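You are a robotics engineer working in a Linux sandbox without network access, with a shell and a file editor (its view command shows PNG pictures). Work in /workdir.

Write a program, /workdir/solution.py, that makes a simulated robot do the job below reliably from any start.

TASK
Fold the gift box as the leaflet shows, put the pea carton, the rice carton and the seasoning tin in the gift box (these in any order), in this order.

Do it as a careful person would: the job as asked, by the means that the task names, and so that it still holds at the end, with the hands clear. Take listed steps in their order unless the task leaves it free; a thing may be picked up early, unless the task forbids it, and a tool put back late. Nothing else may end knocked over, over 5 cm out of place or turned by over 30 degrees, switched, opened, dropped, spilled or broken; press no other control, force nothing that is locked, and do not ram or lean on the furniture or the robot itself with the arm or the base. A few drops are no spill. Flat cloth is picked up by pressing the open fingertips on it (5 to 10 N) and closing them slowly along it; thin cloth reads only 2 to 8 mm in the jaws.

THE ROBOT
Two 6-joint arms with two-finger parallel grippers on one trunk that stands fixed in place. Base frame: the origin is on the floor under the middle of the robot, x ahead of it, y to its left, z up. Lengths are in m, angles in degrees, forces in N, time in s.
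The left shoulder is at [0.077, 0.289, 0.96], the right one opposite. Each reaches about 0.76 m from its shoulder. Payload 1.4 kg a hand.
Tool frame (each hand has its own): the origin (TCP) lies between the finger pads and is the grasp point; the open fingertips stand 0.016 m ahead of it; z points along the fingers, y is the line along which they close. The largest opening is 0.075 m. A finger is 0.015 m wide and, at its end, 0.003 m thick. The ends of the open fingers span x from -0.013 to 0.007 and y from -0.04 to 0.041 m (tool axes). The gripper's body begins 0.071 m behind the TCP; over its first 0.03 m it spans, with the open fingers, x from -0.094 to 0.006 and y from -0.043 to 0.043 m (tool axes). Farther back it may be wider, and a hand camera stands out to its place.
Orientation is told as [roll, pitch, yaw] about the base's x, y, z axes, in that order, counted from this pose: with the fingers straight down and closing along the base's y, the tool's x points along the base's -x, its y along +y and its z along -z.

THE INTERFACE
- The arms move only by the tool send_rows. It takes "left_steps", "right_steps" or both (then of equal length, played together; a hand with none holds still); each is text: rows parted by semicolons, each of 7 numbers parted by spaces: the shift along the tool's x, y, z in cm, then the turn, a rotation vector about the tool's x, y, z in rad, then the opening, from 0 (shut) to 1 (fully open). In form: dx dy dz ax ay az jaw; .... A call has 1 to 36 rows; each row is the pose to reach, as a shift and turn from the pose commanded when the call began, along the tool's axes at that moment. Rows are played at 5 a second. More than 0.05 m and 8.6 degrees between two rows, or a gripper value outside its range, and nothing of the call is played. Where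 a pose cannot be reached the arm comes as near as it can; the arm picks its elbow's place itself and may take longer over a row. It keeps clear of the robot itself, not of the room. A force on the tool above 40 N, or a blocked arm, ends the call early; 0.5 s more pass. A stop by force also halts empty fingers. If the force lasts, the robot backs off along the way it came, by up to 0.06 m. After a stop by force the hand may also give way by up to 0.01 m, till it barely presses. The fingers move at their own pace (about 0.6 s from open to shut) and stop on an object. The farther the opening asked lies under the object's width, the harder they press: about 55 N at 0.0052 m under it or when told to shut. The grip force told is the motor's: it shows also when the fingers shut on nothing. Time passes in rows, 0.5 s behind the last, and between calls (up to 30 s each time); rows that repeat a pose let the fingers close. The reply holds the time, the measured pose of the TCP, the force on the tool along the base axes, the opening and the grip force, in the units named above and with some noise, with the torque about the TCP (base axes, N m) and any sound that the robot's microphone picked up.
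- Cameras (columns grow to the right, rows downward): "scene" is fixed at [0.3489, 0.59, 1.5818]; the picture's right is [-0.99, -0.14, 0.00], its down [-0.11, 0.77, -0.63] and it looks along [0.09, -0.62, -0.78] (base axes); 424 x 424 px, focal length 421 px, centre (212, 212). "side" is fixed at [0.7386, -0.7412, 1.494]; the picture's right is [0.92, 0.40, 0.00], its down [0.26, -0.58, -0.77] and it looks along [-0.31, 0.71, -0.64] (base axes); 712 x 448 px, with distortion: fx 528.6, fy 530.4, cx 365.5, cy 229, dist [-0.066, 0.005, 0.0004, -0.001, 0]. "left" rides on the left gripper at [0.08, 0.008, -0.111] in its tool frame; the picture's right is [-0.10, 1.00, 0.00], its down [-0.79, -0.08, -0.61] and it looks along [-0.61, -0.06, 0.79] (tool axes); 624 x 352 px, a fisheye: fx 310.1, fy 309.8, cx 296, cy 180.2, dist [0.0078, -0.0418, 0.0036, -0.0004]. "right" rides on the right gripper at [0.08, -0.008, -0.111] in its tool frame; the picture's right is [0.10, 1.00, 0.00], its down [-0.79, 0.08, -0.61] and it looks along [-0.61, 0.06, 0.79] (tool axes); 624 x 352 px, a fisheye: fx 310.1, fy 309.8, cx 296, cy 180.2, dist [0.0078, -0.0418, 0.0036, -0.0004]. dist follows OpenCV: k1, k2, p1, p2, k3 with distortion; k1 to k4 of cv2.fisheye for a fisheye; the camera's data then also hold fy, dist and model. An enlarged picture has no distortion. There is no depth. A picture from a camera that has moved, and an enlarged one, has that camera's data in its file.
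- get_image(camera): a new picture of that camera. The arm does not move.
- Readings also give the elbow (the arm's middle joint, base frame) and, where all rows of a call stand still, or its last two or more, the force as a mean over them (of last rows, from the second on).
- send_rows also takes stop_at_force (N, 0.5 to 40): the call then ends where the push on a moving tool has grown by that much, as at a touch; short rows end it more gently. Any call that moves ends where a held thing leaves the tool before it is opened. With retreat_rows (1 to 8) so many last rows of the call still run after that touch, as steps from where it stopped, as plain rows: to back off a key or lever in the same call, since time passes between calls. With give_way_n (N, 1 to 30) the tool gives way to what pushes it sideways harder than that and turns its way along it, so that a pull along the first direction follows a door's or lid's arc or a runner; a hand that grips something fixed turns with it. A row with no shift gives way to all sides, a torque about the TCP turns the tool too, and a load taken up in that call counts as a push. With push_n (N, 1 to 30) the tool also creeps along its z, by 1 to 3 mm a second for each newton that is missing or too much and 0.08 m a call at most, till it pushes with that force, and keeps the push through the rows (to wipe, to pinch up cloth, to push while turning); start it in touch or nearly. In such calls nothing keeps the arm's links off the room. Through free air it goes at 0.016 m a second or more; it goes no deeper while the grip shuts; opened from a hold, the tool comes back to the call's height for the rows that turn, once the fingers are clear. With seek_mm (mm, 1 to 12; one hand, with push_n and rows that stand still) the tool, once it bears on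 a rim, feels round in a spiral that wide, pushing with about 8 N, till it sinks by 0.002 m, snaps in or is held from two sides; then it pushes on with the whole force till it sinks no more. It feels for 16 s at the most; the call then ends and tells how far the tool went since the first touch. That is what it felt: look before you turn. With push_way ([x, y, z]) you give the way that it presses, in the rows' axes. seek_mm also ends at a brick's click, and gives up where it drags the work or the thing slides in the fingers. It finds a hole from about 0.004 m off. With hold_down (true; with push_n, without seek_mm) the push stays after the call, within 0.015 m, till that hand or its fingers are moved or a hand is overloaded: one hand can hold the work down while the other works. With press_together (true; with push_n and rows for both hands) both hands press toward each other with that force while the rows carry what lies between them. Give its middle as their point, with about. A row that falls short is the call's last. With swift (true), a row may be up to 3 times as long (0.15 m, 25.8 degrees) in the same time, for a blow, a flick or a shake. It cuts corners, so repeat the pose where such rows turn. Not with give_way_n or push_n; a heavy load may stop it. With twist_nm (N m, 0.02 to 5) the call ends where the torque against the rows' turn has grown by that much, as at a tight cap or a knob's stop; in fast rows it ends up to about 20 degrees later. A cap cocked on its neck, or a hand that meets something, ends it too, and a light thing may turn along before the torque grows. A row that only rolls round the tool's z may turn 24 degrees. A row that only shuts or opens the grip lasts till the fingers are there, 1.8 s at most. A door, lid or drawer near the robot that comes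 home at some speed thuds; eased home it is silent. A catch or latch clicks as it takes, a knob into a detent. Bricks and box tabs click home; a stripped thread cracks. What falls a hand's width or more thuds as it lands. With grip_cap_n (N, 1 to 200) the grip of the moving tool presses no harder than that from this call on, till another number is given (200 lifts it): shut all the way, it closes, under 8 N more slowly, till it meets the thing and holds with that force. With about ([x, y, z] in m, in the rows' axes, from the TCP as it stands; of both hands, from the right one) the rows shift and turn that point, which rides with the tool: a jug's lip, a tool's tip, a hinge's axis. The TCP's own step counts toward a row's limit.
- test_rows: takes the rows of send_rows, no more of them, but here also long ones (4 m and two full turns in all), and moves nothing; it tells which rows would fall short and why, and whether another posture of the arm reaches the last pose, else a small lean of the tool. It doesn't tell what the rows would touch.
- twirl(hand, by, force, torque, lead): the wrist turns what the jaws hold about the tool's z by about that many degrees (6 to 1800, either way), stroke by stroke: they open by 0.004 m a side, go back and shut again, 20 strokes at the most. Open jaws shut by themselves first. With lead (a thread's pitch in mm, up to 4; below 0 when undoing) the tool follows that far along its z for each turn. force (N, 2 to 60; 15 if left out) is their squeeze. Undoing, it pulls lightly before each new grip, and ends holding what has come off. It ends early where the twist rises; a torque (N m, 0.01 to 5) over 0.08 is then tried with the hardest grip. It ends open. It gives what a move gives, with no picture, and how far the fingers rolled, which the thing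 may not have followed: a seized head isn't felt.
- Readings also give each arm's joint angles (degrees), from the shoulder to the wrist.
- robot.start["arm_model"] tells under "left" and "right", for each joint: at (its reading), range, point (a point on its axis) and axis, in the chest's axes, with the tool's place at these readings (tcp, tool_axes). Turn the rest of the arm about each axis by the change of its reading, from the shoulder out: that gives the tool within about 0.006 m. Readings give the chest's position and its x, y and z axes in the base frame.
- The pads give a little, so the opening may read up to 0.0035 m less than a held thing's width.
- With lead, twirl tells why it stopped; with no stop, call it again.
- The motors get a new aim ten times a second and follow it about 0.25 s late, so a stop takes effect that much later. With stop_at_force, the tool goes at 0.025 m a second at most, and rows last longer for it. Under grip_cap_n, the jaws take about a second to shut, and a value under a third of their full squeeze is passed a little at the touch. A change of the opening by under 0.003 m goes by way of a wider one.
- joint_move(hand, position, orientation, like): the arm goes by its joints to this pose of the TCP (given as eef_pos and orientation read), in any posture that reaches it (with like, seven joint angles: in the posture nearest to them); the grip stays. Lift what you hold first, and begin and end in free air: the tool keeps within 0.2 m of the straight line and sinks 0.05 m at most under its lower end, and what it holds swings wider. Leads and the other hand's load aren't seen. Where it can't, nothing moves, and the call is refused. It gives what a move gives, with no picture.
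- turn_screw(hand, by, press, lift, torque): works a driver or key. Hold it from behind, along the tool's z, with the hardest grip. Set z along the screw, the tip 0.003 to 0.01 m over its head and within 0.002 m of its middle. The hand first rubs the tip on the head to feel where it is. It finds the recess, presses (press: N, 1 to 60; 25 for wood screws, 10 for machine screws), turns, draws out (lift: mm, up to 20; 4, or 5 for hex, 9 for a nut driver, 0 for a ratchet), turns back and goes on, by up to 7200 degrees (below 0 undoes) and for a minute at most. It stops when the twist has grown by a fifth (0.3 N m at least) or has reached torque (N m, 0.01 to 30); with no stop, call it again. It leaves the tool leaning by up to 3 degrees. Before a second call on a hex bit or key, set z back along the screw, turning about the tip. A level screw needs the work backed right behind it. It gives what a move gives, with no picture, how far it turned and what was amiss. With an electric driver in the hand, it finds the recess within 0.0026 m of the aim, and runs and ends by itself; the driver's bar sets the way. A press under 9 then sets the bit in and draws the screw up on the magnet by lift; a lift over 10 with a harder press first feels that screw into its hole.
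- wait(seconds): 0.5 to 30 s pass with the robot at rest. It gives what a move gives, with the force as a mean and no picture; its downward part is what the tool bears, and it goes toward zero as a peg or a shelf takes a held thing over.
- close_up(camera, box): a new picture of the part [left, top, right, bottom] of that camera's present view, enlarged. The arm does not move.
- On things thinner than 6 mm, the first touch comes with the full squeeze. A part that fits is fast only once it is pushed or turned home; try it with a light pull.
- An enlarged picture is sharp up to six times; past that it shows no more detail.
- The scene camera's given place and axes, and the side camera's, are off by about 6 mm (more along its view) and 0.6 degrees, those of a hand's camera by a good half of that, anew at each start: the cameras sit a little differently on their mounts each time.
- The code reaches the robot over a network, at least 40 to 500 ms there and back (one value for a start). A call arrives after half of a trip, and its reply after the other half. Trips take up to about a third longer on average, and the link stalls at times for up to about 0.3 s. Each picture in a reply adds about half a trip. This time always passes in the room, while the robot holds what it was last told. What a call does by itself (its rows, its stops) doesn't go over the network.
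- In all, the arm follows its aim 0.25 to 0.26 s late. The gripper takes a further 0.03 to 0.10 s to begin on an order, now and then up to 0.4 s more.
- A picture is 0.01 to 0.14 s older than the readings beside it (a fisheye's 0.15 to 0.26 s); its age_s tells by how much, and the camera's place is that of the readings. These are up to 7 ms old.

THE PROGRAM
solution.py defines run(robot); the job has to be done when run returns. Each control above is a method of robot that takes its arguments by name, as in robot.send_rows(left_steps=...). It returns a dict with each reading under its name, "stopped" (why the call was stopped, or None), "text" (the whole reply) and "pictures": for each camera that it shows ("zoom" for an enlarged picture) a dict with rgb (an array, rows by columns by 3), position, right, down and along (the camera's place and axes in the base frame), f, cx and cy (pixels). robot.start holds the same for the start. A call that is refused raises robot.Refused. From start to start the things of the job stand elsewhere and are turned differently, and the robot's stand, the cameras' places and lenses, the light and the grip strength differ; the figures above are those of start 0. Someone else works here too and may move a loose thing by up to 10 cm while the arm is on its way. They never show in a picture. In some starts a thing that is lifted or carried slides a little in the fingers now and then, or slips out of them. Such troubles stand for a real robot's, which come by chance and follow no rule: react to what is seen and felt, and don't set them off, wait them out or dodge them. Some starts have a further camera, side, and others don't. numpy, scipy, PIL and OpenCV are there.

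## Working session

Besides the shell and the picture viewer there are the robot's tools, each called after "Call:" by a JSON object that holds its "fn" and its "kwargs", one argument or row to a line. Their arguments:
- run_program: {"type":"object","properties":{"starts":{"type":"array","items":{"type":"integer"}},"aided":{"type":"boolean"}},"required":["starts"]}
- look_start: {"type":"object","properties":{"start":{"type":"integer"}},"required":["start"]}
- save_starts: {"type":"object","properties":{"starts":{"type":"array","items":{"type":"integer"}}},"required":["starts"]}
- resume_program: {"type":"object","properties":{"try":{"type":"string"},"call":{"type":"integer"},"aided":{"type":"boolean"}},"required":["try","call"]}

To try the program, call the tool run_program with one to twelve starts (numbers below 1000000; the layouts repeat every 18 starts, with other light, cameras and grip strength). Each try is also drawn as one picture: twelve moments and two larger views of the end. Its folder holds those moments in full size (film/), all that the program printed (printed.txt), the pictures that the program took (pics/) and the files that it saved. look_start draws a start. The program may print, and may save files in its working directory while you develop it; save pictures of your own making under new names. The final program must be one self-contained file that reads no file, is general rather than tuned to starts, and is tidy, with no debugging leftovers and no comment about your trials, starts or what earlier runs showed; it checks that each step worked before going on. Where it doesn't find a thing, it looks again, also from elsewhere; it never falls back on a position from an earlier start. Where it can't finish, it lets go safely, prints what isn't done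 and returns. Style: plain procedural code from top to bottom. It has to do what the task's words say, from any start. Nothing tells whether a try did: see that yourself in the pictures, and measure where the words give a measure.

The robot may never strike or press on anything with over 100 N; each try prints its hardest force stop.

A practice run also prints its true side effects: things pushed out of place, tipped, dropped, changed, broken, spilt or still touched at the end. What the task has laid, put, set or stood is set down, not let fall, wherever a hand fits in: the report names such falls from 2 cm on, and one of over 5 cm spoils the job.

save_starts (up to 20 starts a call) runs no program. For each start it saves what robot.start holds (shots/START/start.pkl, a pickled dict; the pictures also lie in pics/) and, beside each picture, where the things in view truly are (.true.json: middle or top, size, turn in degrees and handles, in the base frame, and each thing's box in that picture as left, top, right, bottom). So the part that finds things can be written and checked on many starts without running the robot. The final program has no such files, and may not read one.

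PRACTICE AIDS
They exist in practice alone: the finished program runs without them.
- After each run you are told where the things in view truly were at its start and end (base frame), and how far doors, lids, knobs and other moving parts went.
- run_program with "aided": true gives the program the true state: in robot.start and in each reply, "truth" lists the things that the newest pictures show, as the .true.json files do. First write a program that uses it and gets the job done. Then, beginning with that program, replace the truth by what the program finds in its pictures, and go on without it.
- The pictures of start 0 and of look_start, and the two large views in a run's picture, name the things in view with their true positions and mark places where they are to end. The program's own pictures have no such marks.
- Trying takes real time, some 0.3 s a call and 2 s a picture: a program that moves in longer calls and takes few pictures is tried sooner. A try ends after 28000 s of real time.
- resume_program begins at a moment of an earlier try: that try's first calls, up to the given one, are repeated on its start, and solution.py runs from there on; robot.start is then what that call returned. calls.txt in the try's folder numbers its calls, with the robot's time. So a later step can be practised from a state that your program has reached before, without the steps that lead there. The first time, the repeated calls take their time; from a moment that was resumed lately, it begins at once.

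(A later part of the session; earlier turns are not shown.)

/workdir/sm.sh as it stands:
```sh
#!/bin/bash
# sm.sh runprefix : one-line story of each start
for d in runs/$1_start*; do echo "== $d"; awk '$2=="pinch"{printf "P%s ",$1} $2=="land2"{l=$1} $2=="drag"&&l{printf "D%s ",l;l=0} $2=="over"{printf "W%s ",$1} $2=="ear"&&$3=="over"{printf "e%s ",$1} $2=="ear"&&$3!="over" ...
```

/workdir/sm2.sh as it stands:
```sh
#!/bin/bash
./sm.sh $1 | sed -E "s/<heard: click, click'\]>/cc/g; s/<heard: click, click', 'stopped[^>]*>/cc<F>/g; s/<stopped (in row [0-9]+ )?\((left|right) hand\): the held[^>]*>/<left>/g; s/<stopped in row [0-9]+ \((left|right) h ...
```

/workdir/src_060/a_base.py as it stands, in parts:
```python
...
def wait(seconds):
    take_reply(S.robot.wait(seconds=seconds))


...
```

Call:
{"fn": "run_program", "kwargs": {
  "starts": [43,45,49,50,51,52,53,54],
  "aided": true
}}

```text
start 43: the program ran to its end; ended at 641 s after 429 calls; force stops 0; side effects: none; picture: runs/060_start43/film.png
truly, at the start (base frame, m): gift box middle [0.446, 0.097, 0.741], turned 69.0 degrees; pea carton middle [0.464, -0.302, 0.772], turned -176.0 degrees; gift box inside top [0.442, 0.098, 0.743], turned 69.0 degrees; rice carton middle [0.458, -0.219, 0.772], turned -176.0 degrees; seasoning tin middle [0.577, -0.252, 0.772], turned 94.0 degrees; gift box back wall middle [0.357, 0.132, 0.741], turned to 0.0 degrees (shut 90.0, open 0.0); gift box left back ear middle [0.307, 0.0, 0.741], turned to 0.0 degrees (shut 90.0, open 0.0); gift box left outer wall middle [0.395, -0.034, 0.741], turned to 0.0 degrees (shut 90.0, open 0.0); gift box left wall top middle [0.384, -0.061, 0.741], turned to 0.0 degrees (shut 90.0, open 0.0);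 gift box left inner wall middle [0.374, -0.089, 0.741], turned to 0.0 degrees (shut 90.0, open 0.0); gift box right back ear middle [0.409, 0.262, 0.741], turned to 0.0 degrees (shut 90.0, open 0.0); gift box front wall middle [0.535, 0.062, 0.741], turned to 0.0 degrees (shut 90.0, open 0.0); gift box left front ear middle [0.483, -0.069, 0.741], turned to 0.0 degrees (shut 90.0, open 0.0); gift box right outer wall middle [0.497, 0.227, 0.741], turned to 0.0 degrees (shut 90.0, open 0.0); gift box right wall top middle [0.508, 0.255, 0.741], turned to 0.0 degrees (shut 90.0, open 0.0); gift box right inner wall middle [0.519, 0.282, 0.741], turned to 0.0 degrees (shut 90.0, open 0.0)
truly, at the end (base frame, m): gift box middle [0.399, 0.072, 0.741], turned -35.0 degrees; pea carton middle [0.447, 0.034, 0.765], turned -124.0 degrees; gift box inside top [0.402, 0.075, 0.743], turned -35.0 degrees; rice carton middle [0.351, 0.105, 0.765], turned -125.0 degrees; seasoning tin middle [0.402, 0.074, 0.765], turned 48.0 degrees; maple board middle [0.509, -0.257, 0.745], turned 94.0 degrees; gift box left back ear middle [0.332, 0.168, 0.769], turned to 89.6 degrees (shut 90.0, open 0.0); gift box left wall top middle [0.309, 0.135, 0.795], turned to 88.1 degrees (shut 90.0, open 0.0); gift box left outer wall middle [0.306, 0.137, 0.768], turned to 89.4 degrees (shut 90.0, open 0.0); gift box left inner wall middle [0.312, 0.133, 0.769], turned to 91.1 degrees (shut 90.0, open 0.0); gift box right front ear middle [0.468, -0.022, 0.767], turned to 89.6 degrees (shut 90.0, open 0.0); gift box front wall middle [0.36, 0.015, 0.768], turned to 89.7 degrees (shut 90.0, open 0.0); gift box back wall middle [0.44, 0.13, 0.768], turned to 86.0 degrees (shut 90.0, open 0.0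); gift box right wall top middle [0.49, 0.009, 0.795], turned to 90.0 degrees (shut 90.0, open 0.0); gift box right outer wall middle [0.493, 0.007, 0.768], turned to 89.4 degrees (shut 90.0, open 0.0); gift box right inner wall middle [0.487, 0.011, 0.768], turned to 89.2 degrees (shut 90.0, open 0.0)
truly, parts that move: gift box back wall turns from 90 (shut) to 0 (open) degrees: 0 at the start, -0.1 to 138.2 on the way, 86 at the end; gift box left back ear turns from 90 (shut) to 0 (open) degrees: 0 at the start, -4.9 to 150.5 on the way, 89.6 at the end; gift box left outer wall turns from 90 (shut) to 0 (open) degrees: 0 at the start, -1.9 to 90.6 on the way, 89.4 at the end; gift box left wall top turns from 90 (shut) to 0 (open) degrees: 0 at the start, 0 to 99.1 on the way, 88.1 at the end; gift box left inner wall turns from 90 (shut) to 0 (open) degrees: 0 at the start, 0 to 111.2 on the way, 91.1 at the end; gift box right back ear turns from 90 (shut) to 0 (open) degrees: 0 at the start, -4.9 to 149.2 on the way, 89.6 at the end; gift box front wall turns from 90 (shut) to 0 (open) degrees: 0 at the start, 0 to 158.1 on the way, 89.7 at the end; gift box left front ear turns from 90 (shut) to 0 (open) degrees: 0 at the start, -63.5 to 148.8 on the way, 89.6 at the end

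start 45: the program ran to its end; ended at 658 s after 429 calls; force stops 0; side effects: none; picture: runs/060_start45/film.png
truly, at the start (base frame, m): gift box middle [0.386, 0.311, 0.741], turned 68.0 degrees; pea carton middle [0.518, -0.198, 0.772], turned 111.0 degrees; gift box inside top [0.382, 0.313, 0.743], turned 68.0 degrees; rice carton middle [0.596, -0.167, 0.772], turned 111.0 degrees; seasoning tin middle [0.599, -0.291, 0.772], turned 21.0 degrees; gift box left inner wall middle [0.31, 0.127, 0.741], turned to 0.0 degrees (shut 90.0, open 0.0); gift box left wall top middle [0.321, 0.154, 0.741], turned to 0.0 degrees (shut 90.0, open 0.0); gift box left outer wall middle [0.333, 0.182, 0.741], turned to 0.0 degrees (shut 90.0, open 0.0); gift box left back ear middle [0.245, 0.217, 0.741], turned to 0.0 degrees (shut 90.0, open 0.0); gift box left front ear middle [0.42, 0.145, 0.741], turned to 0.0 degrees (shut 90.0, open 0.0); gift box back wall middle [0.298, 0.348, 0.741], turned to 0.0 degrees (shut 90.0, open 0.0); gift box front wall middle [0.474, 0.275, 0.741], turned to 0.0 degrees (shut 90.0, open 0.0); leaflet middle [0.692, 0.163, 0.873], turned -89.0 degrees; gift box right outer wall middle [0.44, 0.441, 0.741], turned to 0.0 degrees (shut 90.0, open 0.0); gift box right back ear middle [0.353, 0.477, 0.741], turned to 0.0 degrees (shut 90.0, open 0.0); gift box right front ear middle [0.527, 0.405, 0.741], turned to 0.0 degrees (shut 90.0, open 0.0)
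truly, at the end (base frame, m): gift box middle [0.343, 0.08, 0.741], turned -34.0 degrees; pea carton middle [0.388, 0.047, 0.765], turned -124.0 degrees; gift box inside top [0.345, 0.084, 0.743], turned -34.0 degrees; rice carton middle [0.296, 0.117, 0.765], turned -126.0 degrees; seasoning tin middle [0.345, 0.088, 0.765], turned -7.0 degrees; gift box left back ear middle [0.273, 0.173, 0.766], turned to 89.6 degrees (shut 90.0, open 0.0); gift box left wall top middle [0.252, 0.142, 0.795], turned to 86.5 degrees (shut 90.0, open 0.0); maple board middle [0.575, -0.227, 0.745], turned 21.0 degrees; gift box back wall middle [0.381, 0.137, 0.768], turned to 91.3 degrees (shut 90.0, open 0.0); gift box left outer wall middle [0.249, 0.144, 0.768], turned to 89.5 degrees (shut 90.0, open 0.0); gift box left inner wall middle [0.255, 0.14, 0.769], turned to 92.7 degrees (shut 90.0, open 0.0); gift box right front ear middle [0.413, -0.013, 0.767], turned to 89.6 degrees (shut 90.0, open 0.0); gift box front wall middle [0.305, 0.023, 0.768], turned to 90.1 degrees (shut 90.0, open 0.0); gift box right wall top middle [0.435, 0.019, 0.795], turned to 88.4 degrees (shut 90.0, open 0.0); gift box left front ear middle [0.23, 0.11, 0.767], turned to 89.6 degrees (shut 90.0, open 0.0); gift box right outer wall middle [0.437, 0.017, 0.768], turned to 89.5 degrees (shut 90.0, open 0.0)
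truly, parts that move: gift box left inner wall turns from 90 (shut) to 0 (open) degrees: 0 at the start, 0 to 111.4 on the way, 92.7 at the end; gift box left wall top turns from 90 (shut) to 0 (open) degrees: 0 at the start, -0.1 to 99.5 on the way, 86.5 at the end; gift box left outer wall turns from 90 (shut) to 0 (open) degrees: 0 at the start, -0.1 to 90.7 on the way, 89.5 at the end; gift box left back ear turns from 90 (shut) to 0 (open) degrees: 0 at the start, -5.9 to 153.6 on the way, 89.6 at the end; gift box left front ear turns from 90 (shut) to 0 (open) degrees: 0 at the start, -55.9 to 161 on the way, 89.6 at the end; gift box back wall turns from 90 (shut) to 0 (open) degrees: 0 at the start, 0 to 138.8 on the way, 91.3 at the end; gift box front wall turns from 90 (shut) to 0 (open) degrees: 0 at the start, -0.2 to 155.7 on the way, 90.1 at the end; gift box right outer wall turns from 90 (shut) to 0 (open) degrees: 0 at the start, 0 to 90.9 on the way, 89.5 at the end

start 49: the program ran to its end; ended at 814 s after 473 calls; force stops 0; side effects: none; picture: runs/060_start49/film.png
truly, at the start (base frame, m): gift box middle [0.354, 0.178, 0.741], turned -82.0 degrees; pea carton middle [0.576, -0.327, 0.772], turned -66.0 degrees; gift box inside top [0.358, 0.178, 0.743], turned -82.0 degrees; rice carton middle [0.5, -0.362, 0.772], turned -66.0 degrees; seasoning tin middle [0.49, -0.239, 0.772], turned -156.0 degrees; gift box right outer wall middle [0.374, 0.039, 0.741], turned to 0.0 degrees (shut 90.0, open 0.0); gift box right front ear middle [0.28, 0.025, 0.741], turned to 0.0 degrees (shut 90.0, open 0.0); gift box right wall top middle [0.378, 0.009, 0.741], turned to 0.0 degrees (shut 90.0, open 0.0); gift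 box front wall middle [0.26, 0.165, 0.741], turned to 0.0 degrees (shut 90.0, open 0.0); gift box right inner wall middle [0.382, -0.02, 0.741], turned to 0.0 degrees (shut 90.0, open 0.0); gift box right back ear middle [0.467, 0.051, 0.741], turned to 0.0 degrees (shut 90.0, open 0.0); gift box back wall middle [0.449, 0.191, 0.741], turned to 0.0 degrees (shut 90.0, open 0.0); gift box left outer wall middle [0.335, 0.316, 0.741], turned to 0.0 degrees (shut 90.0, open 0.0); gift box left front ear middle [0.242, 0.304, 0.741], turned to 0.0 degrees (shut 90.0, open 0.0); gift box left wall top middle [0.331, 0.346, 0.741], turned to 0.0 degrees (shut 90.0, open 0.0); gift box left back ear middle [0.429, 0.33, 0.741], turned to 0.0 degrees (shut 90.0, open 0.0)
truly, at the end (base frame, m): gift box middle [0.35, 0.077, 0.741], turned -36.0 degrees; pea carton middle [0.4, 0.044, 0.765], turned 53.0 degrees; gift box inside top [0.352, 0.081, 0.743], turned -36.0 degrees; rice carton middle [0.305, 0.113, 0.765], turned 53.0 degrees; seasoning tin middle [0.357, 0.074, 0.765], turned -88.0 degrees; maple board middle [0.518, -0.301, 0.745], turned -156.0 degrees; gift box left back ear middle [0.284, 0.174, 0.768], turned to 89.6 degrees (shut 90.0, open 0.0); gift box left wall top middle [0.261, 0.142, 0.795], turned to 87.8 degrees (shut 90.0, open 0.0); gift box left outer wall middle [0.258, 0.144, 0.768], turned to 89.5 degrees (shut 90.0, open 0.0); gift box left inner wall middle [0.264, 0.14, 0.769], turned to 91.4 degrees (shut 90.0, open 0.0); gift box right front ear middle [0.417, -0.018, 0.766], turned to 89.6 degrees (shut 90.0, open 0.0); gift box back wall middle [0.391, 0.134, 0.768], turned to 88.1 degrees (shut 90.0, open 0.0); gift box right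 wall top middle [0.439, 0.013, 0.795], turned to 87.8 degrees (shut 90.0, open 0.0); gift box front wall middle [0.31, 0.022, 0.768], turned to 91.0 degrees (shut 90.0, open 0.0); gift box left front ear middle [0.239, 0.111, 0.766], turned to 89.6 degrees (shut 90.0, open 0.0); gift box right outer wall middle [0.442, 0.011, 0.768], turned to 89.5 degrees (shut 90.0, open 0.0)
truly, parts that move: gift box right outer wall turns from 90 (shut) to 0 (open) degrees: 0 at the start, -0.2 to 90.5 on the way, 89.5 at the end; gift box right front ear turns from 90 (shut) to 0 (open) degrees: 0 at the start, -48.1 to 156.4 on the way, 89.6 at the end; gift box right wall top turns from 90 (shut) to 0 (open) degrees: 0 at the start, -0.1 to 99.6 on the way, 87.8 at the end; gift box front wall turns from 90 (shut) to 0 (open) degrees: 0 at the start, 0 to 151.2 on the way, 91 at the end; gift box right inner wall turns from 90 (shut) to 0 (open) degrees: 0 at the start, -0.1 to 110.6 on the way, 91.4 at the end; gift box right back ear turns from 90 (shut) to 0 (open) degrees: 0 at the start, -7.1 to 148.7 on the way, 89.6 at the end; gift box back wall turns from 90 (shut) to 0 (open) degrees: 0 at the start, -0.1 to 139.8 on the way, 88.1 at the end; gift box left outer wall turns from 90 (shut) to 0 (open) degrees: 0 at the start, -1.9 to 90.5 on the way, 89.5 at the end

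start 50: the program ran to its end; ended at 664 s after 459 calls; force stops 0; side effects: none; picture: runs/060_start50/film.png
truly, at the start (base frame, m): gift box middle [0.41, 0.142, 0.741], turned -94.0 degrees; pea carton middle [0.53, -0.313, 0.772], turned -153.0 degrees; gift box inside top [0.414, 0.142, 0.743], turned -94.0 degrees; rice carton middle [0.492, -0.238, 0.772], turned -153.0 degrees; seasoning tin middle [0.615, -0.223, 0.772], turned 117.0 degrees; gift box front wall middle [0.314, 0.149, 0.741], turned to 0.0 degrees (shut 90.0, open 0.0); gift box right front ear middle [0.306, 0.008, 0.741], turned to 0.0 degrees (shut 90.0, open 0.0); gift box right outer wall middle [0.401, 0.003, 0.741], turned to 0.0 degrees (shut 90.0, open 0.0); gift box right wall top middle [0.399, -0.027, 0.741], turned to 0.0 degrees (shut 90.0, open 0.0); gift box left front ear middle [0.325, 0.289, 0.741], turned to 0.0 degrees (shut 90.0, open 0.0); gift box right inner wall middle [0.397, -0.056, 0.741], turned to 0.0 degrees (shut 90.0, open 0.0); gift box left outer wall middle [0.419, 0.282, 0.741], turned to 0.0 degrees (shut 90.0, open 0.0); gift box back wall middle [0.505, 0.136, 0.741], turned to 0.0 degrees (shut 90.0, open 0.0); gift box right back ear middle [0.495, -0.004, 0.741], turned to 0.0 degrees (shut 90.0, open 0.0); gift box left wall top middle [0.421, 0.312, 0.741], turned to 0.0 degrees (shut 90.0, open 0.0); gift box left inner wall middle [0.423, 0.341, 0.741], turned to 0.0 degrees (shut 90.0, open 0.0)
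truly, at the end (base frame, m): gift box middle [0.347, 0.078, 0.741], turned 144.0 degrees; pea carton middle [0.399, 0.042, 0.765], turned -126.0 degrees; gift box inside top [0.345, 0.075, 0.743], turned 144.0 degrees; rice carton middle [0.311, 0.108, 0.765], turned -126.0 degrees; seasoning tin middle [0.36, 0.082, 0.765], turned -115.0 degrees; maple board middle [0.554, -0.254, 0.745], turned 117.0 degrees; gift box right front ear middle [0.281, 0.173, 0.766], turned to 89.6 degrees (shut 90.0, open 0.0); gift box right wall top middle [0.258, 0.143, 0.795], turned to 88.0 degrees (shut 90.0, open 0.0); gift box right outer wall middle [0.256, 0.145, 0.768], turned to 89.5 degrees (shut 90.0, open 0.0); gift box right inner wall middle [0.261, 0.141, 0.769], turned to 91.3 degrees (shut 90.0, open 0.0); gift box left back ear middle [0.413, -0.019, 0.768], turned to 89.6 degrees (shut 90.0, open 0.0); gift box front wall middle [0.388, 0.133, 0.768], turned to 91.4 degrees (shut 90.0, open 0.0); gift box left wall top middle [0.436, 0.013, 0.795], turned to 86.4 degrees (shut 90.0, open 0.0); gift box back wall middle [0.306, 0.021, 0.768], turned to 87.4 degrees (shut 90.0, open 0.0); gift box right back ear middle [0.235, 0.111, 0.768], turned to 89.6 degrees (shut 90.0, open 0.0); gift box left outer wall middle [0.439, 0.011, 0.768], turned to 89.5 degrees (shut 90.0, open 0.0)
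truly, parts that move: gift box front wall turns from 90 (shut) to 0 (open) degrees: 0 at the start, 0 to 136.4 on the way, 91.4 at the end; gift box right front ear turns from 90 (shut) to 0 (open) degrees: 0 at the start, -2.5 to 152.8 on the way, 89.6 at the end; gift box right outer wall turns from 90 (shut) to 0 (open) degrees: 0 at the start, -0.2 to 90.7 on the way, 89.5 at the end; gift box right wall top turns from 90 (shut) to 0 (open) degrees: 0 at the start, 0 to 98.8 on the way, 88 at the end; gift box left front ear turns from 90 (shut) to 0 (open) degrees: 0 at the start, -2.5 to 160.1 on the way, 89.6 at the end; gift box right inner wall turns from 90 (shut) to 0 (open) degrees: 0 at the start, 0 to 110.7 on the way, 91.3 at the end; gift box left outer wall turns from 90 (shut) to 0 (open) degrees: 0 at the start, 0 to 90.8 on the way, 89.5 at the end; gift box back wall turns from 90 (shut) to 0 (open) degrees: 0 at the start, -0.1 to 159.5 on the way, 87.4 at the end

start 51: the program ran to its end; ended at 695 s after 444 calls; force stops 0; side effects: none; picture: runs/060_start51/film.png
truly, at the start (base frame, m): gift box middle [0.433, 0.377, 0.741], turned -113.0 degrees; pea carton middle [0.482, -0.122, 0.772], turned -132.0 degrees; gift box inside top [0.436, 0.375, 0.743], turned -113.0 degrees; rice carton middle [0.42, -0.066, 0.772], turned -132.0 degrees; seasoning tin middle [0.528, -0.008, 0.772], turned 138.0 degrees; gift box right front ear middle [0.29, 0.285, 0.741], turned to 0.0 degrees (shut 90.0, open 0.0); gift box right outer wall middle [0.377, 0.248, 0.741], turned to 0.0 degrees (shut 90.0, open 0.0); gift box right wall top middle [0.365, 0.221, 0.741], turned to 0.0 degrees (shut 90.0, open 0.0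); gift box right inner wall middle [0.354, 0.194, 0.741], turned to 0.0 degrees (shut 90.0, open 0.0); gift box front wall middle [0.345, 0.415, 0.741], turned to 0.0 degrees (shut 90.0, open 0.0); gift box right back ear middle [0.463, 0.21, 0.741], turned to 0.0 degrees (shut 90.0, open 0.0); gift box back wall middle [0.52, 0.339, 0.741], turned to 0.0 degrees (shut 90.0, open 0.0); gift box left front ear middle [0.402, 0.543, 0.741], turned to 0.0 degrees (shut 90.0, open 0.0); gift box left outer wall middle [0.488, 0.505, 0.741], turned to 0.0 degrees (shut 90.0, open 0.0); gift box left wall top middle [0.5, 0.533, 0.741], turned to 0.0 degrees (shut 90.0, open 0.0); gift box left back ear middle [0.575, 0.468, 0.741], turned to 0.0 degrees (shut 90.0, open 0.0)
truly, at the end (base frame, m): gift box middle [0.348, 0.154, 0.741], turned 148.0 degrees; pea carton middle [0.404, 0.12, 0.765], turned -125.0 degrees; gift box inside top [0.346, 0.151, 0.743], turned 148.0 degrees; rice carton middle [0.304, 0.191, 0.765], turned -123.0 degrees; seasoning tin middle [0.355, 0.153, 0.765], turned -118.0 degrees; gift box right front ear middle [0.275, 0.245, 0.766], turned to 89.6 degrees (shut 90.0, open 0.0); gift box right wall top middle [0.255, 0.213, 0.795], turned to 89.7 degrees (shut 90.0, open 0.0); gift box front wall middle [0.385, 0.212, 0.768], turned to 91.0 degrees (shut 90.0, open 0.0); gift box right outer wall middle [0.252, 0.215, 0.768], turned to 89.5 degrees (shut 90.0, open 0.0); gift box right inner wall middle [0.258, 0.211, 0.768], turned to 89.5 degrees (shut 90.0, open 0.0); gift box right back ear middle [0.234, 0.18, 0.768], turned to 89.6 degrees (shut 90.0, open 0.0); maple board middle [0.483, -0.059, 0.745], turned 138.0 degrees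; gift box left front ear middle [0.462, 0.128, 0.766], turned to 89.6 degrees (shut 90.0, open 0.0); gift box back wall middle [0.311, 0.095, 0.768], turned to 87.9 degrees (shut 90.0, open 0.0); gift box left wall top middle [0.442, 0.096, 0.795], turned to 89.5 degrees (shut 90.0, open 0.0); gift box left inner wall middle [0.438, 0.098, 0.768], turned to 89.7 degrees (shut 90.0, open 0.0)
truly, parts that move: gift box right front ear turns from 90 (shut) to 0 (open) degrees: 0 at the start, -3.3 to 150.3 on the way, 89.6 at the end; gift box right outer wall turns from 90 (shut) to 0 (open) degrees: 0 at the start, -1.9 to 90.6 on the way, 89.5 at the end; gift box right wall top turns from 90 (shut) to 0 (open) degrees: 0 at the start, -0.2 to 99.3 on the way, 89.7 at the end; gift box right inner wall turns from 90 (shut) to 0 (open) degrees: 0 at the start, -0.1 to 109.1 on the way, 89.5 at the end; gift box front wall turns from 90 (shut) to 0 (open) degrees: 0 at the start, 0 to 137.1 on the way, 91 at the end; gift box right back ear turns from 90 (shut) to 0 (open) degrees: 0 at the start, -63.7 to 146.1 on the way, 89.6 at the end; gift box back wall turns from 90 (shut) to 0 (open) degrees: 0 at the start, 0 to 158.1 on the way, 87.9 at the end; gift box left front ear turns from 90 (shut) to 0 (open) degrees: 0 at the start, -3.3 to 150.3 on the way, 89.6 at the end

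start 52: the program ran to its end; ended at 916 s after 524 calls; force stops 0; side effects: none; picture: runs/060_start52/film.png
truly, at the start (base frame, m): gift box middle [0.3, 0.203, 0.741], turned -109.0 degrees; pea carton middle [0.536, -0.197, 0.772], turned -79.0 degrees; gift box inside top [0.304, 0.201, 0.743], turned -109.0 degrees; rice carton middle [0.453, -0.212, 0.772], turned -79.0 degrees; seasoning tin middle [0.474, -0.091, 0.772], turned -169.0 degrees; gift box back wall middle [0.391, 0.171, 0.741], turned to 0.0 degrees (shut 90.0, open 0.0); gift box front wall middle [0.21, 0.234, 0.741], turned to 0.0 degrees (shut 90.0, open 0.0); gift box right outer wall middle [0.254, 0.071, 0.741], turned to 0.0 degrees (shut 90.0, open 0.0); gift box right wall top middle [0.244, 0.042, 0.741], turned to 0.0 degrees (shut 90.0, open 0.0); gift box right back ear middle [0.343, 0.039, 0.741], turned to 0.0 degrees (shut 90.0, open 0.0); gift box right front ear middle [0.165, 0.101, 0.741], turned to 0.0 degrees (shut 90.0, open 0.0); gift box right inner wall middle [0.234, 0.015, 0.741], turned to 0.0 degrees (shut 90.0, open 0.0); gift box left outer wall middle [0.347, 0.335, 0.741], turned to 0.0 degrees (shut 90.0, open 0.0); gift box left back ear middle [0.436, 0.304, 0.741], turned to 0.0 degrees (shut 90.0, open 0.0); gift box left front ear middle [0.258, 0.367, 0.741], turned to 0.0 degrees (shut 90.0, open 0.0); gift box left wall top middle [0.357, 0.363, 0.741], turned to 0.0 degrees (shut 90.0, open 0.0)
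truly, at the end (base frame, m): gift box middle [0.344, 0.109, 0.741], turned 147.0 degrees; pea carton middle [0.395, 0.073, 0.765], turned 57.0 degrees; gift box inside top [0.342, 0.106, 0.743], turned 147.0 degrees; rice carton middle [0.297, 0.143, 0.765], turned -123.0 degrees; seasoning tin middle [0.352, 0.107, 0.765], turned -102.0 degrees; maple board middle [0.486, -0.157, 0.745], turned -169.0 degrees; gift box right wall top middle [0.252, 0.169, 0.795], turned to 89.1 degrees (shut 90.0, open 0.0); gift box front wall middle [0.382, 0.167, 0.768], turned to 89.6 degrees (shut 90.0, open 0.0); gift box right outer wall middle [0.249, 0.171, 0.768], turned to 89.5 degrees (shut 90.0, open 0.0); gift box right inner wall middle [0.255, 0.167, 0.769], turned to 90.1 degrees (shut 90.0, open 0.0); leaflet middle [0.651, 0.262, 0.873], turned -95.0 degrees; gift box left back ear middle [0.415, 0.016, 0.767], turned to 89.6 degrees (shut 90.0, open 0.0); gift box back wall middle [0.306, 0.051, 0.768], turned to 89.1 degrees (shut 90.0, open 0.0); gift box left wall top middle [0.436, 0.049, 0.795], turned to 87.6 degrees (shut 90.0, open 0.0); gift box left front ear middle [0.457, 0.081, 0.767], turned to 89.6 degrees (shut 90.0, open 0.0); gift box left outer wall middle [0.439, 0.047, 0.768], turned to 89.5 degrees (shut 90.0, open 0.0)
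truly, parts that move: gift box back wall turns from 90 (shut) to 0 (open) degrees: 0 at the start, -0.1 to 151.6 on the way, 89.1 at the end; gift box front wall turns from 90 (shut) to 0 (open) degrees: 0 at the start, 0 to 140.3 on the way, 89.6 at the end; gift box right outer wall turns from 90 (shut) to 0 (open) degrees: 0 at the start, 0 to 90.6 on the way, 89.5 at the end; gift box right wall top turns from 90 (shut) to 0 (open) degrees: 0 at the start, -0.1 to 99.1 on the way, 89.1 at the end; gift box right back ear turns from 90 (shut) to 0 (open) degrees: 0 at the start, -41.8 to 146.9 on the way, 89.6 at the end; gift box right front ear turns from 90 (shut) to 0 (open) degrees: 0 at the start, -8.2 to 150.4 on the way, 89.6 at the end; gift box right inner wall turns from 90 (shut) to 0 (open) degrees: 0 at the start, -0.1 to 110.6 on the way, 90.1 at the end; gift box left outer wall turns from 90 (shut) to 0 (open) degrees: 0 at the start, 0 to 90.6 on the way, 89.5 at the end

start 53: the program ran to its end; ended at 721 s after 440 calls; force stops 0; side effects: none; picture: runs/060_start53/film.png
truly, at the start (base frame, m): gift box middle [0.411, 0.215, 0.741], turned -118.0 degrees; pea carton middle [0.328, -0.114, 0.772], turned 72.0 degrees; gift box inside top [0.414, 0.213, 0.743], turned -118.0 degrees; rice carton middle [0.408, -0.14, 0.772], turned 72.0 degrees; seasoning tin middle [0.332, -0.237, 0.772], turned -18.0 degrees; gift box front wall middle [0.326, 0.259, 0.741], turned to 0.0 degrees (shut 90.0, open 0.0); maple board middle [0.353, -0.172, 0.745], turned -18.0 degrees; gift box right front ear middle [0.262, 0.134, 0.741], turned to 0.0 degrees (shut 90.0, open 0.0); gift box right outer wall middle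 [0.346, 0.091, 0.741], turned to 0.0 degrees (shut 90.0, open 0.0); gift box right wall top middle [0.332, 0.064, 0.741], turned to 0.0 degrees (shut 90.0, open 0.0); gift box right inner wall middle [0.318, 0.038, 0.741], turned to 0.0 degrees (shut 90.0, open 0.0); gift box back wall middle [0.496, 0.17, 0.741], turned to 0.0 degrees (shut 90.0, open 0.0); gift box right back ear middle [0.429, 0.046, 0.741], turned to 0.0 degrees (shut 90.0, open 0.0); gift box left front ear middle [0.393, 0.383, 0.741], turned to 0.0 degrees (shut 90.0, open 0.0); gift box left outer wall middle [0.476, 0.339, 0.741], turned to 0.0 degrees (shut 90.0, open 0.0); gift box left wall top middle [0.49, 0.365, 0.741], turned to 0.0 degrees (shut 90.0, open 0.0)
truly, at the end (base frame, m): gift box middle [0.345, 0.088, 0.741], turned 150.0 degrees; pea carton middle [0.4, 0.06, 0.765], turned 60.0 degrees; gift box inside top [0.343, 0.085, 0.743], turned 150.0 degrees; rice carton middle [0.297, 0.121, 0.765], turned 59.0 degrees; seasoning tin middle [0.353, 0.087, 0.765], turned -152.0 degrees; maple board middle [0.353, -0.172, 0.745], turned -18.0 degrees; gift box right front ear middle [0.268, 0.176, 0.767], turned to 89.6 degrees (shut 90.0, open 0.0); gift box right wall top middle [0.249, 0.143, 0.795], turned to 88.2 degrees (shut 90.0, open 0.0); gift box front wall middle [0.379, 0.148, 0.768], turned to 89.9 degrees (shut 90.0, open 0.0); gift box right outer wall middle [0.246, 0.144, 0.768], turned to 89.5 degrees (shut 90.0, open 0.0); gift box right inner wall middle [0.252, 0.141, 0.769], turned to 91.0 degrees (shut 90.0, open 0.0); gift box left back ear middle [0.421, -0.001, 0.768], turned to 89.6 degrees (shut 90.0, open 0.0); gift box back wall middle [0.31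, 0.027, 0.768], turned to 87.8 degrees (shut 90.0, open 0.0); gift box right back ear middle [0.23, 0.109, 0.768], turned to 89.6 degrees (shut 90.0, open 0.0); gift box left wall top middle [0.441, 0.033, 0.795], turned to 86.5 degrees (shut 90.0, open 0.0); gift box left outer wall middle [0.443, 0.032, 0.768], turned to 89.5 degrees (shut 90.0, open 0.0)
truly, parts that move: gift box front wall turns from 90 (shut) to 0 (open) degrees: 0 at the start, -0.1 to 138 on the way, 89.9 at the end; gift box right front ear turns from 90 (shut) to 0 (open) degrees: 0 at the start, -4.7 to 145.4 on the way, 89.6 at the end; gift box right outer wall turns from 90 (shut) to 0 (open) degrees: 0 at the start, 0 to 90.6 on the way, 89.5 at the end; gift box right wall top turns from 90 (shut) to 0 (open) degrees: 0 at the start, -0.1 to 99.3 on the way, 88.2 at the end; gift box right inner wall turns from 90 (shut) to 0 (open) degrees: 0 at the start, -0.1 to 109.9 on the way, 91 at the end; gift box back wall turns from 90 (shut) to 0 (open) degrees: 0 at the start, -0.1 to 157.1 on the way, 87.8 at the end; gift box right back ear turns from 90 (shut) to 0 (open) degrees: 0 at the start, -60.5 to 141.5 on the way, 89.6 at the end; gift box left front ear turns from 90 (shut) to 0 (open) degrees: 0 at the start, -4.7 to 147.3 on the way, 89.6 at the end

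start 54: the program ran to its end; ended at 694 s after 446 calls; force stops 0; side effects: none; picture: runs/060_start54/film.png
truly, at the start (base frame, m): gift box middle [0.394, 0.171, 0.741], turned 131.0 degrees; pea carton middle [0.487, -0.29, 0.772], turned -124.0 degrees; gift box inside top [0.391, 0.169, 0.743], turned 131.0 degrees; rice carton middle [0.418, -0.243, 0.772], turned -124.0 degrees; seasoning tin middle [0.518, -0.17, 0.772], turned 146.0 degrees; gift box back wall middle [0.322, 0.109, 0.741], turned to 0.0 degrees (shut 90.0, open 0.0); gift box right back ear middle [0.231, 0.215, 0.741], turned to 0.0 degrees (shut 90.0, open 0.0); maple board middle [0.479, -0.226, 0.745], turned 146.0 degrees; gift box right outer wall middle [0.302, 0.277, 0.741], turned to 0.0 degrees (shut 90.0, open 0.0); gift box left back ear middle [0.416, 0.003, 0.741], turned to 0.0 degrees (shut 90.0, open 0.0); gift box right wall top middle [0.283, 0.299, 0.741], turned to 0.0 degrees (shut 90.0, open 0.0); gift box left outer wall middle [0.486, 0.066, 0.741], turned to 0.0 degrees (shut 90.0, open 0.0); gift box front wall middle [0.466, 0.234, 0.741], turned to 0.0 degrees (shut 90.0, open 0.0); gift box right inner wall middle [0.263, 0.322, 0.741], turned to 0.0 degrees (shut 90.0, open 0.0); gift box left wall top middle [0.506, 0.044, 0.741], turned to 0.0 degrees (shut 90.0, open 0.0); gift box right front ear middle [0.373, 0.339, 0.741], turned to 0.0 degrees (shut 90.0, open 0.0)
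truly, at the end (base frame, m): gift box middle [0.35, 0.068, 0.741], turned 143.0 degrees; pea carton middle [0.399, 0.03, 0.765], turned -127.0 degrees; gift box inside top [0.347, 0.065, 0.743], turned 143.0 degrees; rice carton middle [0.307, 0.101, 0.765], turned -127.0 degrees; seasoning tin middle [0.354, 0.063, 0.765], turned -164.0 degrees; maple board middle [0.479, -0.226, 0.745], turned 146.0 degrees; gift box right front ear middle [0.284, 0.165, 0.766], turned to 89.6 degrees (shut 90.0, open 0.0); gift box left back ear middle [0.414, -0.029, 0.768], turned to 89.6 degrees (shut 90.0, open 0.0); gift box right wall top middle [0.261, 0.134, 0.795], turned to 87.7 degrees (shut 90.0, open 0.0); gift box right outer wall middle [0.259, 0.136, 0.768], turned to 89.5 degrees (shut 90.0, open 0.0); gift box right inner wall middle [0.264, 0.132, 0.769], turned to 91.5 degrees (shut 90.0, open 0.0); gift box left wall top middle [0.438, 0.003, 0.795], turned to 82.9 degrees (shut 90.0, open 0.0); gift box back wall middle [0.307, 0.012, 0.768], turned to 87.1 degrees (shut 90.0, open 0.0); gift box front wall middle [0.391, 0.124, 0.768], turned to 90.6 degrees (shut 90.0, open 0.0); gift box left outer wall middle [0.441, 0.001, 0.768], turned to 89.5 degrees (shut 90.0, open 0.0); gift box left inner wall middle [0.435, 0.005, 0.769], turned to 96.3 degrees (shut 90.0, open 0.0)
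truly, parts that move: gift box back wall turns from 90 (shut) to 0 (open) degrees: 0 at the start, 0 to 153.3 on the way, 87.1 at the end; gift box right back ear turns from 90 (shut) to 0 (open) degrees: 0 at the start, -47.7 to 148.4 on the way, 89.6 at the end; gift box right outer wall turns from 90 (shut) to 0 (open) degrees: 0 at the start, 0 to 90.5 on the way, 89.5 at the end; gift box left back ear turns from 90 (shut) to 0 (open) degrees: 0 at the start, -47.7 to 150.5 on the way, 89.6 at the end; gift box right wall top turns from 90 (shut) to 0 (open) degrees: 0 at the start, -0.2 to 99.4 on the way, 87.7 at the end; gift box left outer wall turns from 90 (shut) to 0 (open) degrees: 0 at the start, 0 to 90.6 on the way, 89.5 at the end; gift box front wall turns from 90 (shut) to 0 (open) degrees: 0 at the start, 0 to 139.9 on the way, 90.6 at the end; gift box right inner wall turns from 90 (shut) to 0 (open) degrees: 0 at the start, -0.1 to 110.7 on the way, 91.5 at the end
```

```bash
cd /workdir; ./sm2.sh 060 2>&1 | cut -c1-900 | head -60; grep -n "pushed\|top\|squeezed\|open" runs/060_start54/log.txt | cut -c1-230
```

```text
43L D D P W P W C ge ge C ge ge U <left> Q cc p T C U Q cc p T L C G down-5.6 G down-7.0 G L down1.5 OK 
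45L D D P W P W C ge ge C ge ge U Q cc p T C U Q Q cc p T L C G down-3.0 G down0.0 G L down-1.3 OK 
49L D D D P P P W P W C ge ge C ge ge U Q cc p T C U Q cc p T L C G down-8.7 G down-6.7 G down-4.3 OK 
50L D D P L W C P W C ge ge C ge ge U <left> <left> Q cc p T C U Q p p cc p T L C G down-3.2 G down-1.3 G R R R R R R R R L down-6.5 OK 
51L D L D P L W P W C ge ge C ge ge U <left> Q cc p T C U <left> <left> Q Q cc p T L C G down-3.9 G down-0.7 G down-2.0 OK 
52L D D D D P D P P L W C P W C ge ge C ge ge U Q cc p T C U <left> <left> Q cc p T L C G down-6.4 G down-2.9 G L down-2.2 OK 
53D D P W C P W C ge ge C ge ge U Q Q cc p T C U Q Q Q cc p T C G down-6.0 G down-1.9 G down-1.8 OK 
54L D D D P W P L W C ge ge C ge ge U <left> <left> Q cc p T C U Q cc p T L C G down-5.9 G down-3.7 G down0.8 OK 

92:   !! ['stopped in row 8 (left hand): the held thing left the tool; the commanded pose is now the measured one']
94:   !! ['stopped in row 6 (left hand): the held thing left the tool; the commanded pose is now the measured one']
98: 443 squeezed | l tip [  4.5 108.4  13.8] lean 0.2 F [-1.  1.  5.] o8.8 g43 | box [351, 236, 742] h84 t0 e--=89 e-+=90 e+-=87 e++=90 E+=90 i+=109 t+=71 w-=84 w+=88
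100: 446 pushed | l tip [  4.9 109.6   4.2] lean 0.1 F [-0.  2. 20.] o9.1 g14 | box [351, 236, 742] h84 t0 e--=89 e-+=90 e+-=87 e++=90 E+=90 i+=100 t+=80 w-=84 w+=88
101: 449 open | l tip [  5.1 109.7   4.2] lean -0.1 F [1. 1. 1.] o30.1 g0 | box [351, 236, 742] h84 t0 e--=89 e-+=90 e+-=87 e++=90 E+=90 i+=100 t+=79 w-=84 w+=88
103: 463 top | l tip [ -2.4 107.9  56.2] lean -0.5 F [-1. -1. 20.] o69.6 g0 | box [351, 236, 741] h84 t0 e--=89 e-+=90 e+-=87 e++=90 E+=90 i+=96 t+=83 w-=84 w+=88
122: 546 squeezed | l tip [  3.6 111.3  16. ] lean 0.9 F [2. 1. 5.] o8.8 g55 | box [347, 236, 741] h85 t0 e--=90 e-+=90 e+-=90 e++=90 E-=90 E+=90 i-=96 i+=111 t-=83 t+=69 w-=87 w+?91
124: 549 pushed | l tip [  4.  110.6   1.6] lean -0.0 F [-0.  0. 19.] o9.1 g9 | box [347, 236, 741] h85 t0 e--=90 e-+=90 e+-=90 e++=90 E-=90 E+=90 i-=96 i+=95 t-=83 t+=86 w-=87 w+?91
125: 551 open | l tip [  4.9 113.9   2.8] lean 0.9 F [1. 0. 1.] o30.1 g0 | box [347, 236, 742] h85 t0 e--=90 e-+=90 e+-=90 e++=90 E-=90 E+=90 i-=96 i+=94 t-=83 t+=85 w-=87 w+?91
127: 566 top | l tip [ -2.2 108.2  58.1] lean -0.2 F [-2.  0. 22.] o69.6 g0 | box [347, 237, 741] h86 t0 e--=90 e-+=90 e+-=90 e++=90 E-=90 E+=90 i-=96 i+=92 t-=83 t+=88 w-=87 w+?91
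```

```bash
cd /workdir && grep -n "refused\|leaned\|plan" runs/060_start50/log.txt | cut -c1-200; grep -n -i "refus" runs/060_start50/calls.txt | head -12 | cut -c1-400; grep -n "" runs/060_start50/calls.txt | sed -n 425,445p | cut -c1-260
```

```text
10:  12 leaned [  0. -10.   0.] [ 477.2 -210.   959.8]
33:  83 leaned [-10.   0.   0.] [358.2 136.7 806.7]
135: 563 leaned [  0. -10.   0.] [ 477.2 -210.   959.8]
143: 586 plan pea carton (90, 90, 0, -10)
150: 611 plan rice carton (90, 90, 0, -10)
157: 635 plan seasoning tin (90, 180, 0, -20)
161: 645 refused right [415.2  16.8 879.1] [  1.9 -19.5 140.9] room 2
162: 645 refused right [412.6  16.8 879.6] [ -4.6 -11.7 142.7] room 19
163: 645 refused right [415.2  14.2 878.3] [ -6.7 -25.6 144.3] room 12
164: 645 refused right [412.5  19.5 879.9] [  3.3  -5.5 140.6] room 6
165: 645 refused right [412.6  14.2 878.9] [-12.9 -17.5 145.7] room 15
166: 645 refused right [409.8  16.8 879.7] [-10.6  -3.7 143.5] room 21
167: 645 refused right [415.2  11.8 877.2] [-16.2 -31.2 148.8] room 9
168: 645 refused right [409.7  19.5 880. ] [ -2.9   2.3 141.7] room 22
169: 645 leaned [ 10. -20.   0.] [409.9  14.1 879. ]
425:425 633.5 s joint_move
426:426 634.7 s wait
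427:427 634.8 s get_image
428:428 637.9 s joint_move
429:429 639.0 s wait
430:430 639.1 s get_image
431:431 640.3 s send_rows
432:432 641.7 s send_rows
433:433 643.3 s send_rows
434:434 644.7 s send_rows
435:435 647.3 s joint_move
436:436 648.5 s wait
437:437 648.6 s get_image
438:438 650.3 s send_rows
439:439 651.1 s send_rows
440:440 652.1 s send_rows
441:441 653.9 s send_rows
442:442 654.6 s send_rows
443:443 655.6 s send_rows
444:444 657.0 s send_rows
445:445 658.1 s send_rows
```

```bash
cd /workdir && grep -v "^   !!" runs/060_start50/log.txt | sed -n '/ 5[2-7][0-9] /p' | cut -c1-250 | head -40; grep -c "" runs/060_start52/log.txt; grep -n "pinch\|tilt\|drag \|land2" runs/060_start49/log.txt | cut -c1-200 | head -40
```

```text
 522 pushed | l tip [ -3.8 111.8  13.5] lean 0.3 F [-0.  0. 28.] o8.7 g31 | box [374, 232, 741] h88 t0 e--=90 e-+=90 e+-=90 e++=90 E-=89 E+=90 i-=93 i+=106 t-=86 t+=74 w-=88 w+?85
 530 pushed | l tip [ -4.  112.2  -6.7] lean 0.5 F [ 2.  1. 12.] o9.3 g11 | box [374, 232, 741] h88 t0 e--=90 e-+=90 e+-=90 e++=90 E-=89 E+=90 i-=93 i+=98 t-=86 t+=83 w-=87 w+?85
 532 open | l tip [ -3.8 113.   -5. ] lean 0.6 F [-1. -0.  0.] o30.1 g0 | box [374, 232, 742] h88 t0 e--=90 e-+=90 e+-=90 e++=90 E-=89 E+=90 i-=93 i+=97 t-=86 t+=82 w-=87 w+?85
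 537 fit41 130/0.000 d[ 2.6  0.5 -4.   0.1  0.6 -1. ] sd[2.7 0.9 1.8] E+ 90~1(90) t+ 87~5(82) i+ 93~5(97)
 546 top | l tip [ -7.5 108.1  49.7] lean -1.4 F [-0.  1. 16.] o70.4 g0 | box [374, 232, 741] h88 t0 e--=90 e-+=90 e+-=90 e++=90 E-=89 E+=90 i-=93 i+=92 t-=86 t+=88 w-=87 w+?85
 552 fit42 130/0.000 d[ 1.   0.7 -1.2 -0.3  0.2 -0.2] sd[2.6 0.9 1.7] E+ 90~1(89) t+ 87~5(88) i+ 93~5(91)
 560 SAVE state043
 563 good44 rice match 0.86 at [ 477.3 -248.4  761.5] yaw 26 err [-14.7 -10.4 -10.5] -1
 563 good45 seas match 0.91 at [ 605.4 -235.   752.1] yaw 14 err [ -9.6 -12.  -19.9] 76
 563 good46 pea  match 0.16 at [ 514.1 -337.5  773.1] yaw -195 err [-15.9 -24.5   1.1] -42
 563 leaned [  0. -10.   0.] [ 477.2 -210.   959.8]
 566 good47 pea  match 0.85 at [ 520.  -319.3  759.3] yaw 25 err [-10.   -6.3 -12.7] -2
 567 carry s 1 twist 56 room 42
 570 fit48 94/0.000 d[-4.8 -6.7  1.3 -0.5  0.6 -0.6] sd[1.  3.4 0.6] 
 575 take | l tip [66.9  0.5 27.3] lean -0.4 F [-1. -1.  0.] o2.2 g52 | box [370, 234, 742] h88 t0 e--=90 e-+?90 e+-=90 e++=90 E-=90 E+=90 i-=93 i+=91 t-=86 t+=88 w-=87 w+=89
 579 carried | l tip [66.2  0.6 27.9] lean 1.0 F [-0. -1.  3.] o2.2 g52 | box [346, 78, 742] h144 t1 e--=90 e-+?90 e+-=90 e++=90 E-=90 E+=90 i-=93 i+=91 t-=86 t+=88 w-=87 w+=92
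192
15:  32 land2 | l tip [  96.3 -127.1    0.6] lean 0.1 F [-1.  1. 16.] o74.9 g0 | box [354, 178, 742] h98 t0 
16:  34 drag | l tip [  92.8 -130.3    2.1] lean 0.5 F [-2. -7. 14.] o74.6 g0 | box [354, 207, 742] h104 t0 
17:  36 drag | l tip [ 100.3 -122.7    1.9] lean 1.3 F [-6. -4. 16.] o74.9 g0 | box [350, 240, 742] h115 t0 
18:  38 drag | l tip [ 101.6 -117.7    2.1] lean 2.5 F [-5. -5. 17.] o74.6 g0 | box [339, 279, 742] h121 t0 
19:  40 drag | l tip [  97.2 -118.6    2.5] lean 2.7 F [-5. -6. 16.] o74.6 g0 | box [322, 319, 742] h125 t0 
20:  41 drag | l tip [  98.1 -115.     2.9] lean 3.4 F [-5. -5. 17.] o74.6 g0 | box [297, 359, 742] h129 t0 
21:  42 drag | l tip [  96.4 -115.1    3.3] lean 3.2 F [-5. -6. 16.] o74.6 g0 | box [291, 367, 742] h130 t0 
26:  68 land2 | l tip [  95.  -126.3   -0.4] lean 0.3 F [ 1. -1. 16.] o74.9 g0 | box [290, 368, 742] h130 t0 
27:  69 drag | l tip [  84.1 -124.4    2.4] lean 0.9 F [-6. -0. 14.] o74.9 g0 | box [293, 355, 742] h138 t0 
28:  71 drag | l tip [  97.3 -121.1    3.1] lean 1.1 F [-5. -1. 15.] o74.9 g0 | box [303, 350, 742] h150 t0 
29:  73 drag | l tip [  94.1 -121.7    2.5] lean 1.4 F [-4. -4. 16.] o74.9 g0 | box [303, 338, 742] h157 t0 
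30:  74 drag | l tip [  94.7 -121.1    2.6] lean 1.7 F [-2. -4. 17.] o74.6 g0 | box [302, 338, 742] h158 t0 
34:  96 land2 | l tip [  96.  -125.    -0.8] lean 0.5 F [ 1. -2. 17.] o74.9 g0 | box [302, 338, 742] h158 t0 
35:  98 drag | l tip [  90.9 -123.1    2.7] lean 1.0 F [-5.  0. 17.] o74.9 g0 | box [309, 324, 742] h165 t0 
36:  99 drag | l tip [  88.8 -122.     3. ] lean 1.1 F [-5. -3. 16.] o74.9 g0 | box [316, 310, 742] h172 t0 
39: 117 land2 | l tip [92.   6.4 -0. ] lean 1.3 F [-1.  1. 25.] o74.6 g0 | box [316, 311, 741] h-8 t0 
40: 122 pinch | l tip [92.1  6.4  1.5] lean 1.4 F [ 0.  0. 23.] o67.8 g12 | box [315, 307, 741] h-8 t0 
41: 125    tilt | l tip [64.8  1.7  8.3] lean -34.8 F [ 2. -0. 20.] o32.0 g0 | box [316, 307, 741] h-8 t0 
43: 140 land2 | l tip [92.5  6.3  1.9] lean 0.9 F [-1.  0. 24.] o74.2 g0 | box [316, 307, 741] h-8 t0 
44: 145 pinch | l tip [92.   6.3  1.5] lean 1.0 F [ 1.  0. 24.] o67.8 g14 | box [315, 304, 741] h-8 t0 
45: 148    tilt | l tip [69.1  1.6 11.6] lean -36.5 F [-0. -2. 21.] o43.5 g0 | box [315, 304, 741] h-8 t0 w+=3
47: 162 land2 | l tip [92.3  6.3  1.7] lean 0.7 F [-2. -1. 25.] o74.6 g0 | box [316, 304, 741] h-8 t0 w+=3
48: 168 pinch | l tip [92.6  6.5  1.5] lean 0.7 F [-0. -1. 25.] o67.8 g14 | box [315, 300, 741] h-8 t0 w+=3
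49: 170    tilt | l tip [78.4  2.1 16. ] lean -38.6 F [ 6. -1. 14.] o56.6 g0 | box [315, 303, 741] h-8 t0 w+=51
57: 222 land2 | l tip [-90.2   8.1  -1. ] lean -2.3 F [ 0.  0. 24.] o74.6 g0 | box [317, 310, 741] h-7 t0 e+-=-21 e++=-24 E-=-2 w+=88
58: 228 pinch | l tip [-90.5   8.1   1.5] lean -2.3 F [-1.  0. 24.] o69.4 g10 | box [318, 313, 741] h-7 t0 e+-=-21 e++=-24 w+=88
59: 230    tilt | l tip [-75.4  12.6  25.2] lean 36.5 F [-2. -1. 27.] o59.8 g5 | box [318, 313, 741] h-7 t0 e+-=-21 e++=-24 w-=51 w+=88
```

```bash
cd /workdir && cat > solution.py <<'E'
def run(robot):
    r = robot.wait(seconds=0.5)
    print(r['right_eef_pos'], r['right_orientation'], r['right_joint angles'])
    print(robot.start.get('arm_model', {}).get('right', {}).get('range'))
    for p, o in (([.4152, .0168, .8791], [1.9, -19.5, 140.9]), ([.4126, .0168, .8796], [-4.6, -11.7, 142.7]), ([.4099, .0141, .879], [-21, -9, 147])):
        try:
            r = robot.joint_move(hand='right', position=p, orientation=o)
            print('ok', r['right_joint angles'])
        except robot.Refused as e:
            print('REF', e)
E
grep -n "r at" runs/060_start50/moves.txt | awk '$1 ~ /:6[34]/' | cut -c1-260
```

```text
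365:630.0 r at [310.4 102.9 779.7] rpy [-0.6 -8.2 52.6] aim-at [ 0.5 -0.3 -0.3] rot [ 0.1  0.1 -0.1] F [-0.4  0.2 -0.3] M [-0.04, -0.01, 0.0] o53.6 g0 q [58. 58. 64. 50. 91.  6.]
366:631.4 r at [311.  100.4 872.1] rpy [-0.6 -7.3 52.6] aim-at [-0.1  2.2  7.3] rot [ 0.8 -0.5 -0.1] F [-1.2 -3.1 -1.2] M [0.02, -0.05, 0.0] o53.6 g0 q [58. 54. 50. 69. 91.  5.]
367:632.4 r at [311.5 102.1 875.5] rpy [-0.6 -8.  52.6] aim-at [-0.6  0.5  3.9] rot [ 0.2 -0.  -0.1] F [0.  1.2 0.3] M [-0.01, 0.02, 0.02] o74.7 g0 q [58. 54. 50. 69. 91.  5.]
368:633.5 r at [315.1  16.  963.8] rpy [ -0.5 -18.4  52.2] aim-at [-0.8 -1.8 -0.4] rot [-0.4  0.3  0.1] F [0.7 1.  0.1] M [-0.02, 0.0, -0.01] o74.7 g0 q [51. 22. 81. 58. 90. -1.]
370:637.9 r at [ 572.8 -248.1  847.9] rpy [ -1.6 -19.1  13.1] aim-at [-0.5  7.6 -2.2] rot [0.  0.2 0.9] F [ 3.1 -0.6  0.5] M [-0.01, 0.01, 0.0] o74.7 g0 q [ 6. 52. 60. 49. 89. -7.]
371:639.0 r at [ 571.9 -243.2  847.5] rpy [ -1.6 -19.1  13.7] aim-at [ 0.4  2.7 -1.8] rot [0.  0.2 0.3] F [-1.4 -0.2  0.1] M [0.01, -0.02, -0.07] o74.7 g0 q [ 7. 52. 60. 49. 89. -7.]
372:640.3 r at [ 597.  -223.   817.2] rpy [ -1.2 -19.1  14.1] aim-at [ 0.1 -0.2 -0.7] rot [-0.3  0.1 -0.2] F [-6.1 -1.3  0.9] M [0.02, 0.0, 0.01] o74.7 g0 q [ 8. 62. 46. 52. 89. -5.]
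373:641.7 r at [ 610.5 -220.6  774.9] rpy [ -1.2 -18.7  14.2] aim-at [ 1.  -0.2 -1. ] rot [-0.2 -0.3 -0.3] F [-0.7 -0.1  0.2] M [0.02, 0.03, 0.03] o74.7 g0 q [ 8. 71. 39. 51. 89. -5.]
374:643.3 r at [ 612.6 -220.3  775.3] rpy [ -1.3 -19.   13.9] aim-at [-1.1 -0.5 -1.4] rot [-0.2  0.1  0. ] F [2.8 0.5 1.2] M [0.01, 0.0, 0.02] o47.4 g41 q [ 8. 72. 38. 51. 90. -5.]
375:644.7 r at [ 613.1 -221.2  854.6] rpy [ -1.4 -19.8  13.9] aim-at [-1.6  0.4  9.3] rot [-0.3  0.9  0.1] F [-0.3 -0.1 -1.3] M [-0.01, -0.05, 0.02] o47.4 g41 q [ 8. 74. 16. 70. 90. -5.]
376:647.3 r at [411.4  13.8 880. ] rpy [-19.3  -9.2 145.7] aim-at [-1.5  0.3 -1. ] rot [-0.4  0.4  0.5] F [-1.9 -1.5 -0.8] M [0.04, -0.03, 0.0] o47.4 g42 q [  42.   30.   92.   42.   77. -100.]
377:648.5 r at [406.1   9.4 876.7] rpy [-18.2  -9.5 145.6] aim-at [3.8 4.7 2.3] rot [ 0.3 -0.5  0.5] F [-2.5 -2.8 -1. ] M [0.04, -0.02, 0.01] o47.4 g41 q [  42.   30.   92.   42.   77. -100.]
```

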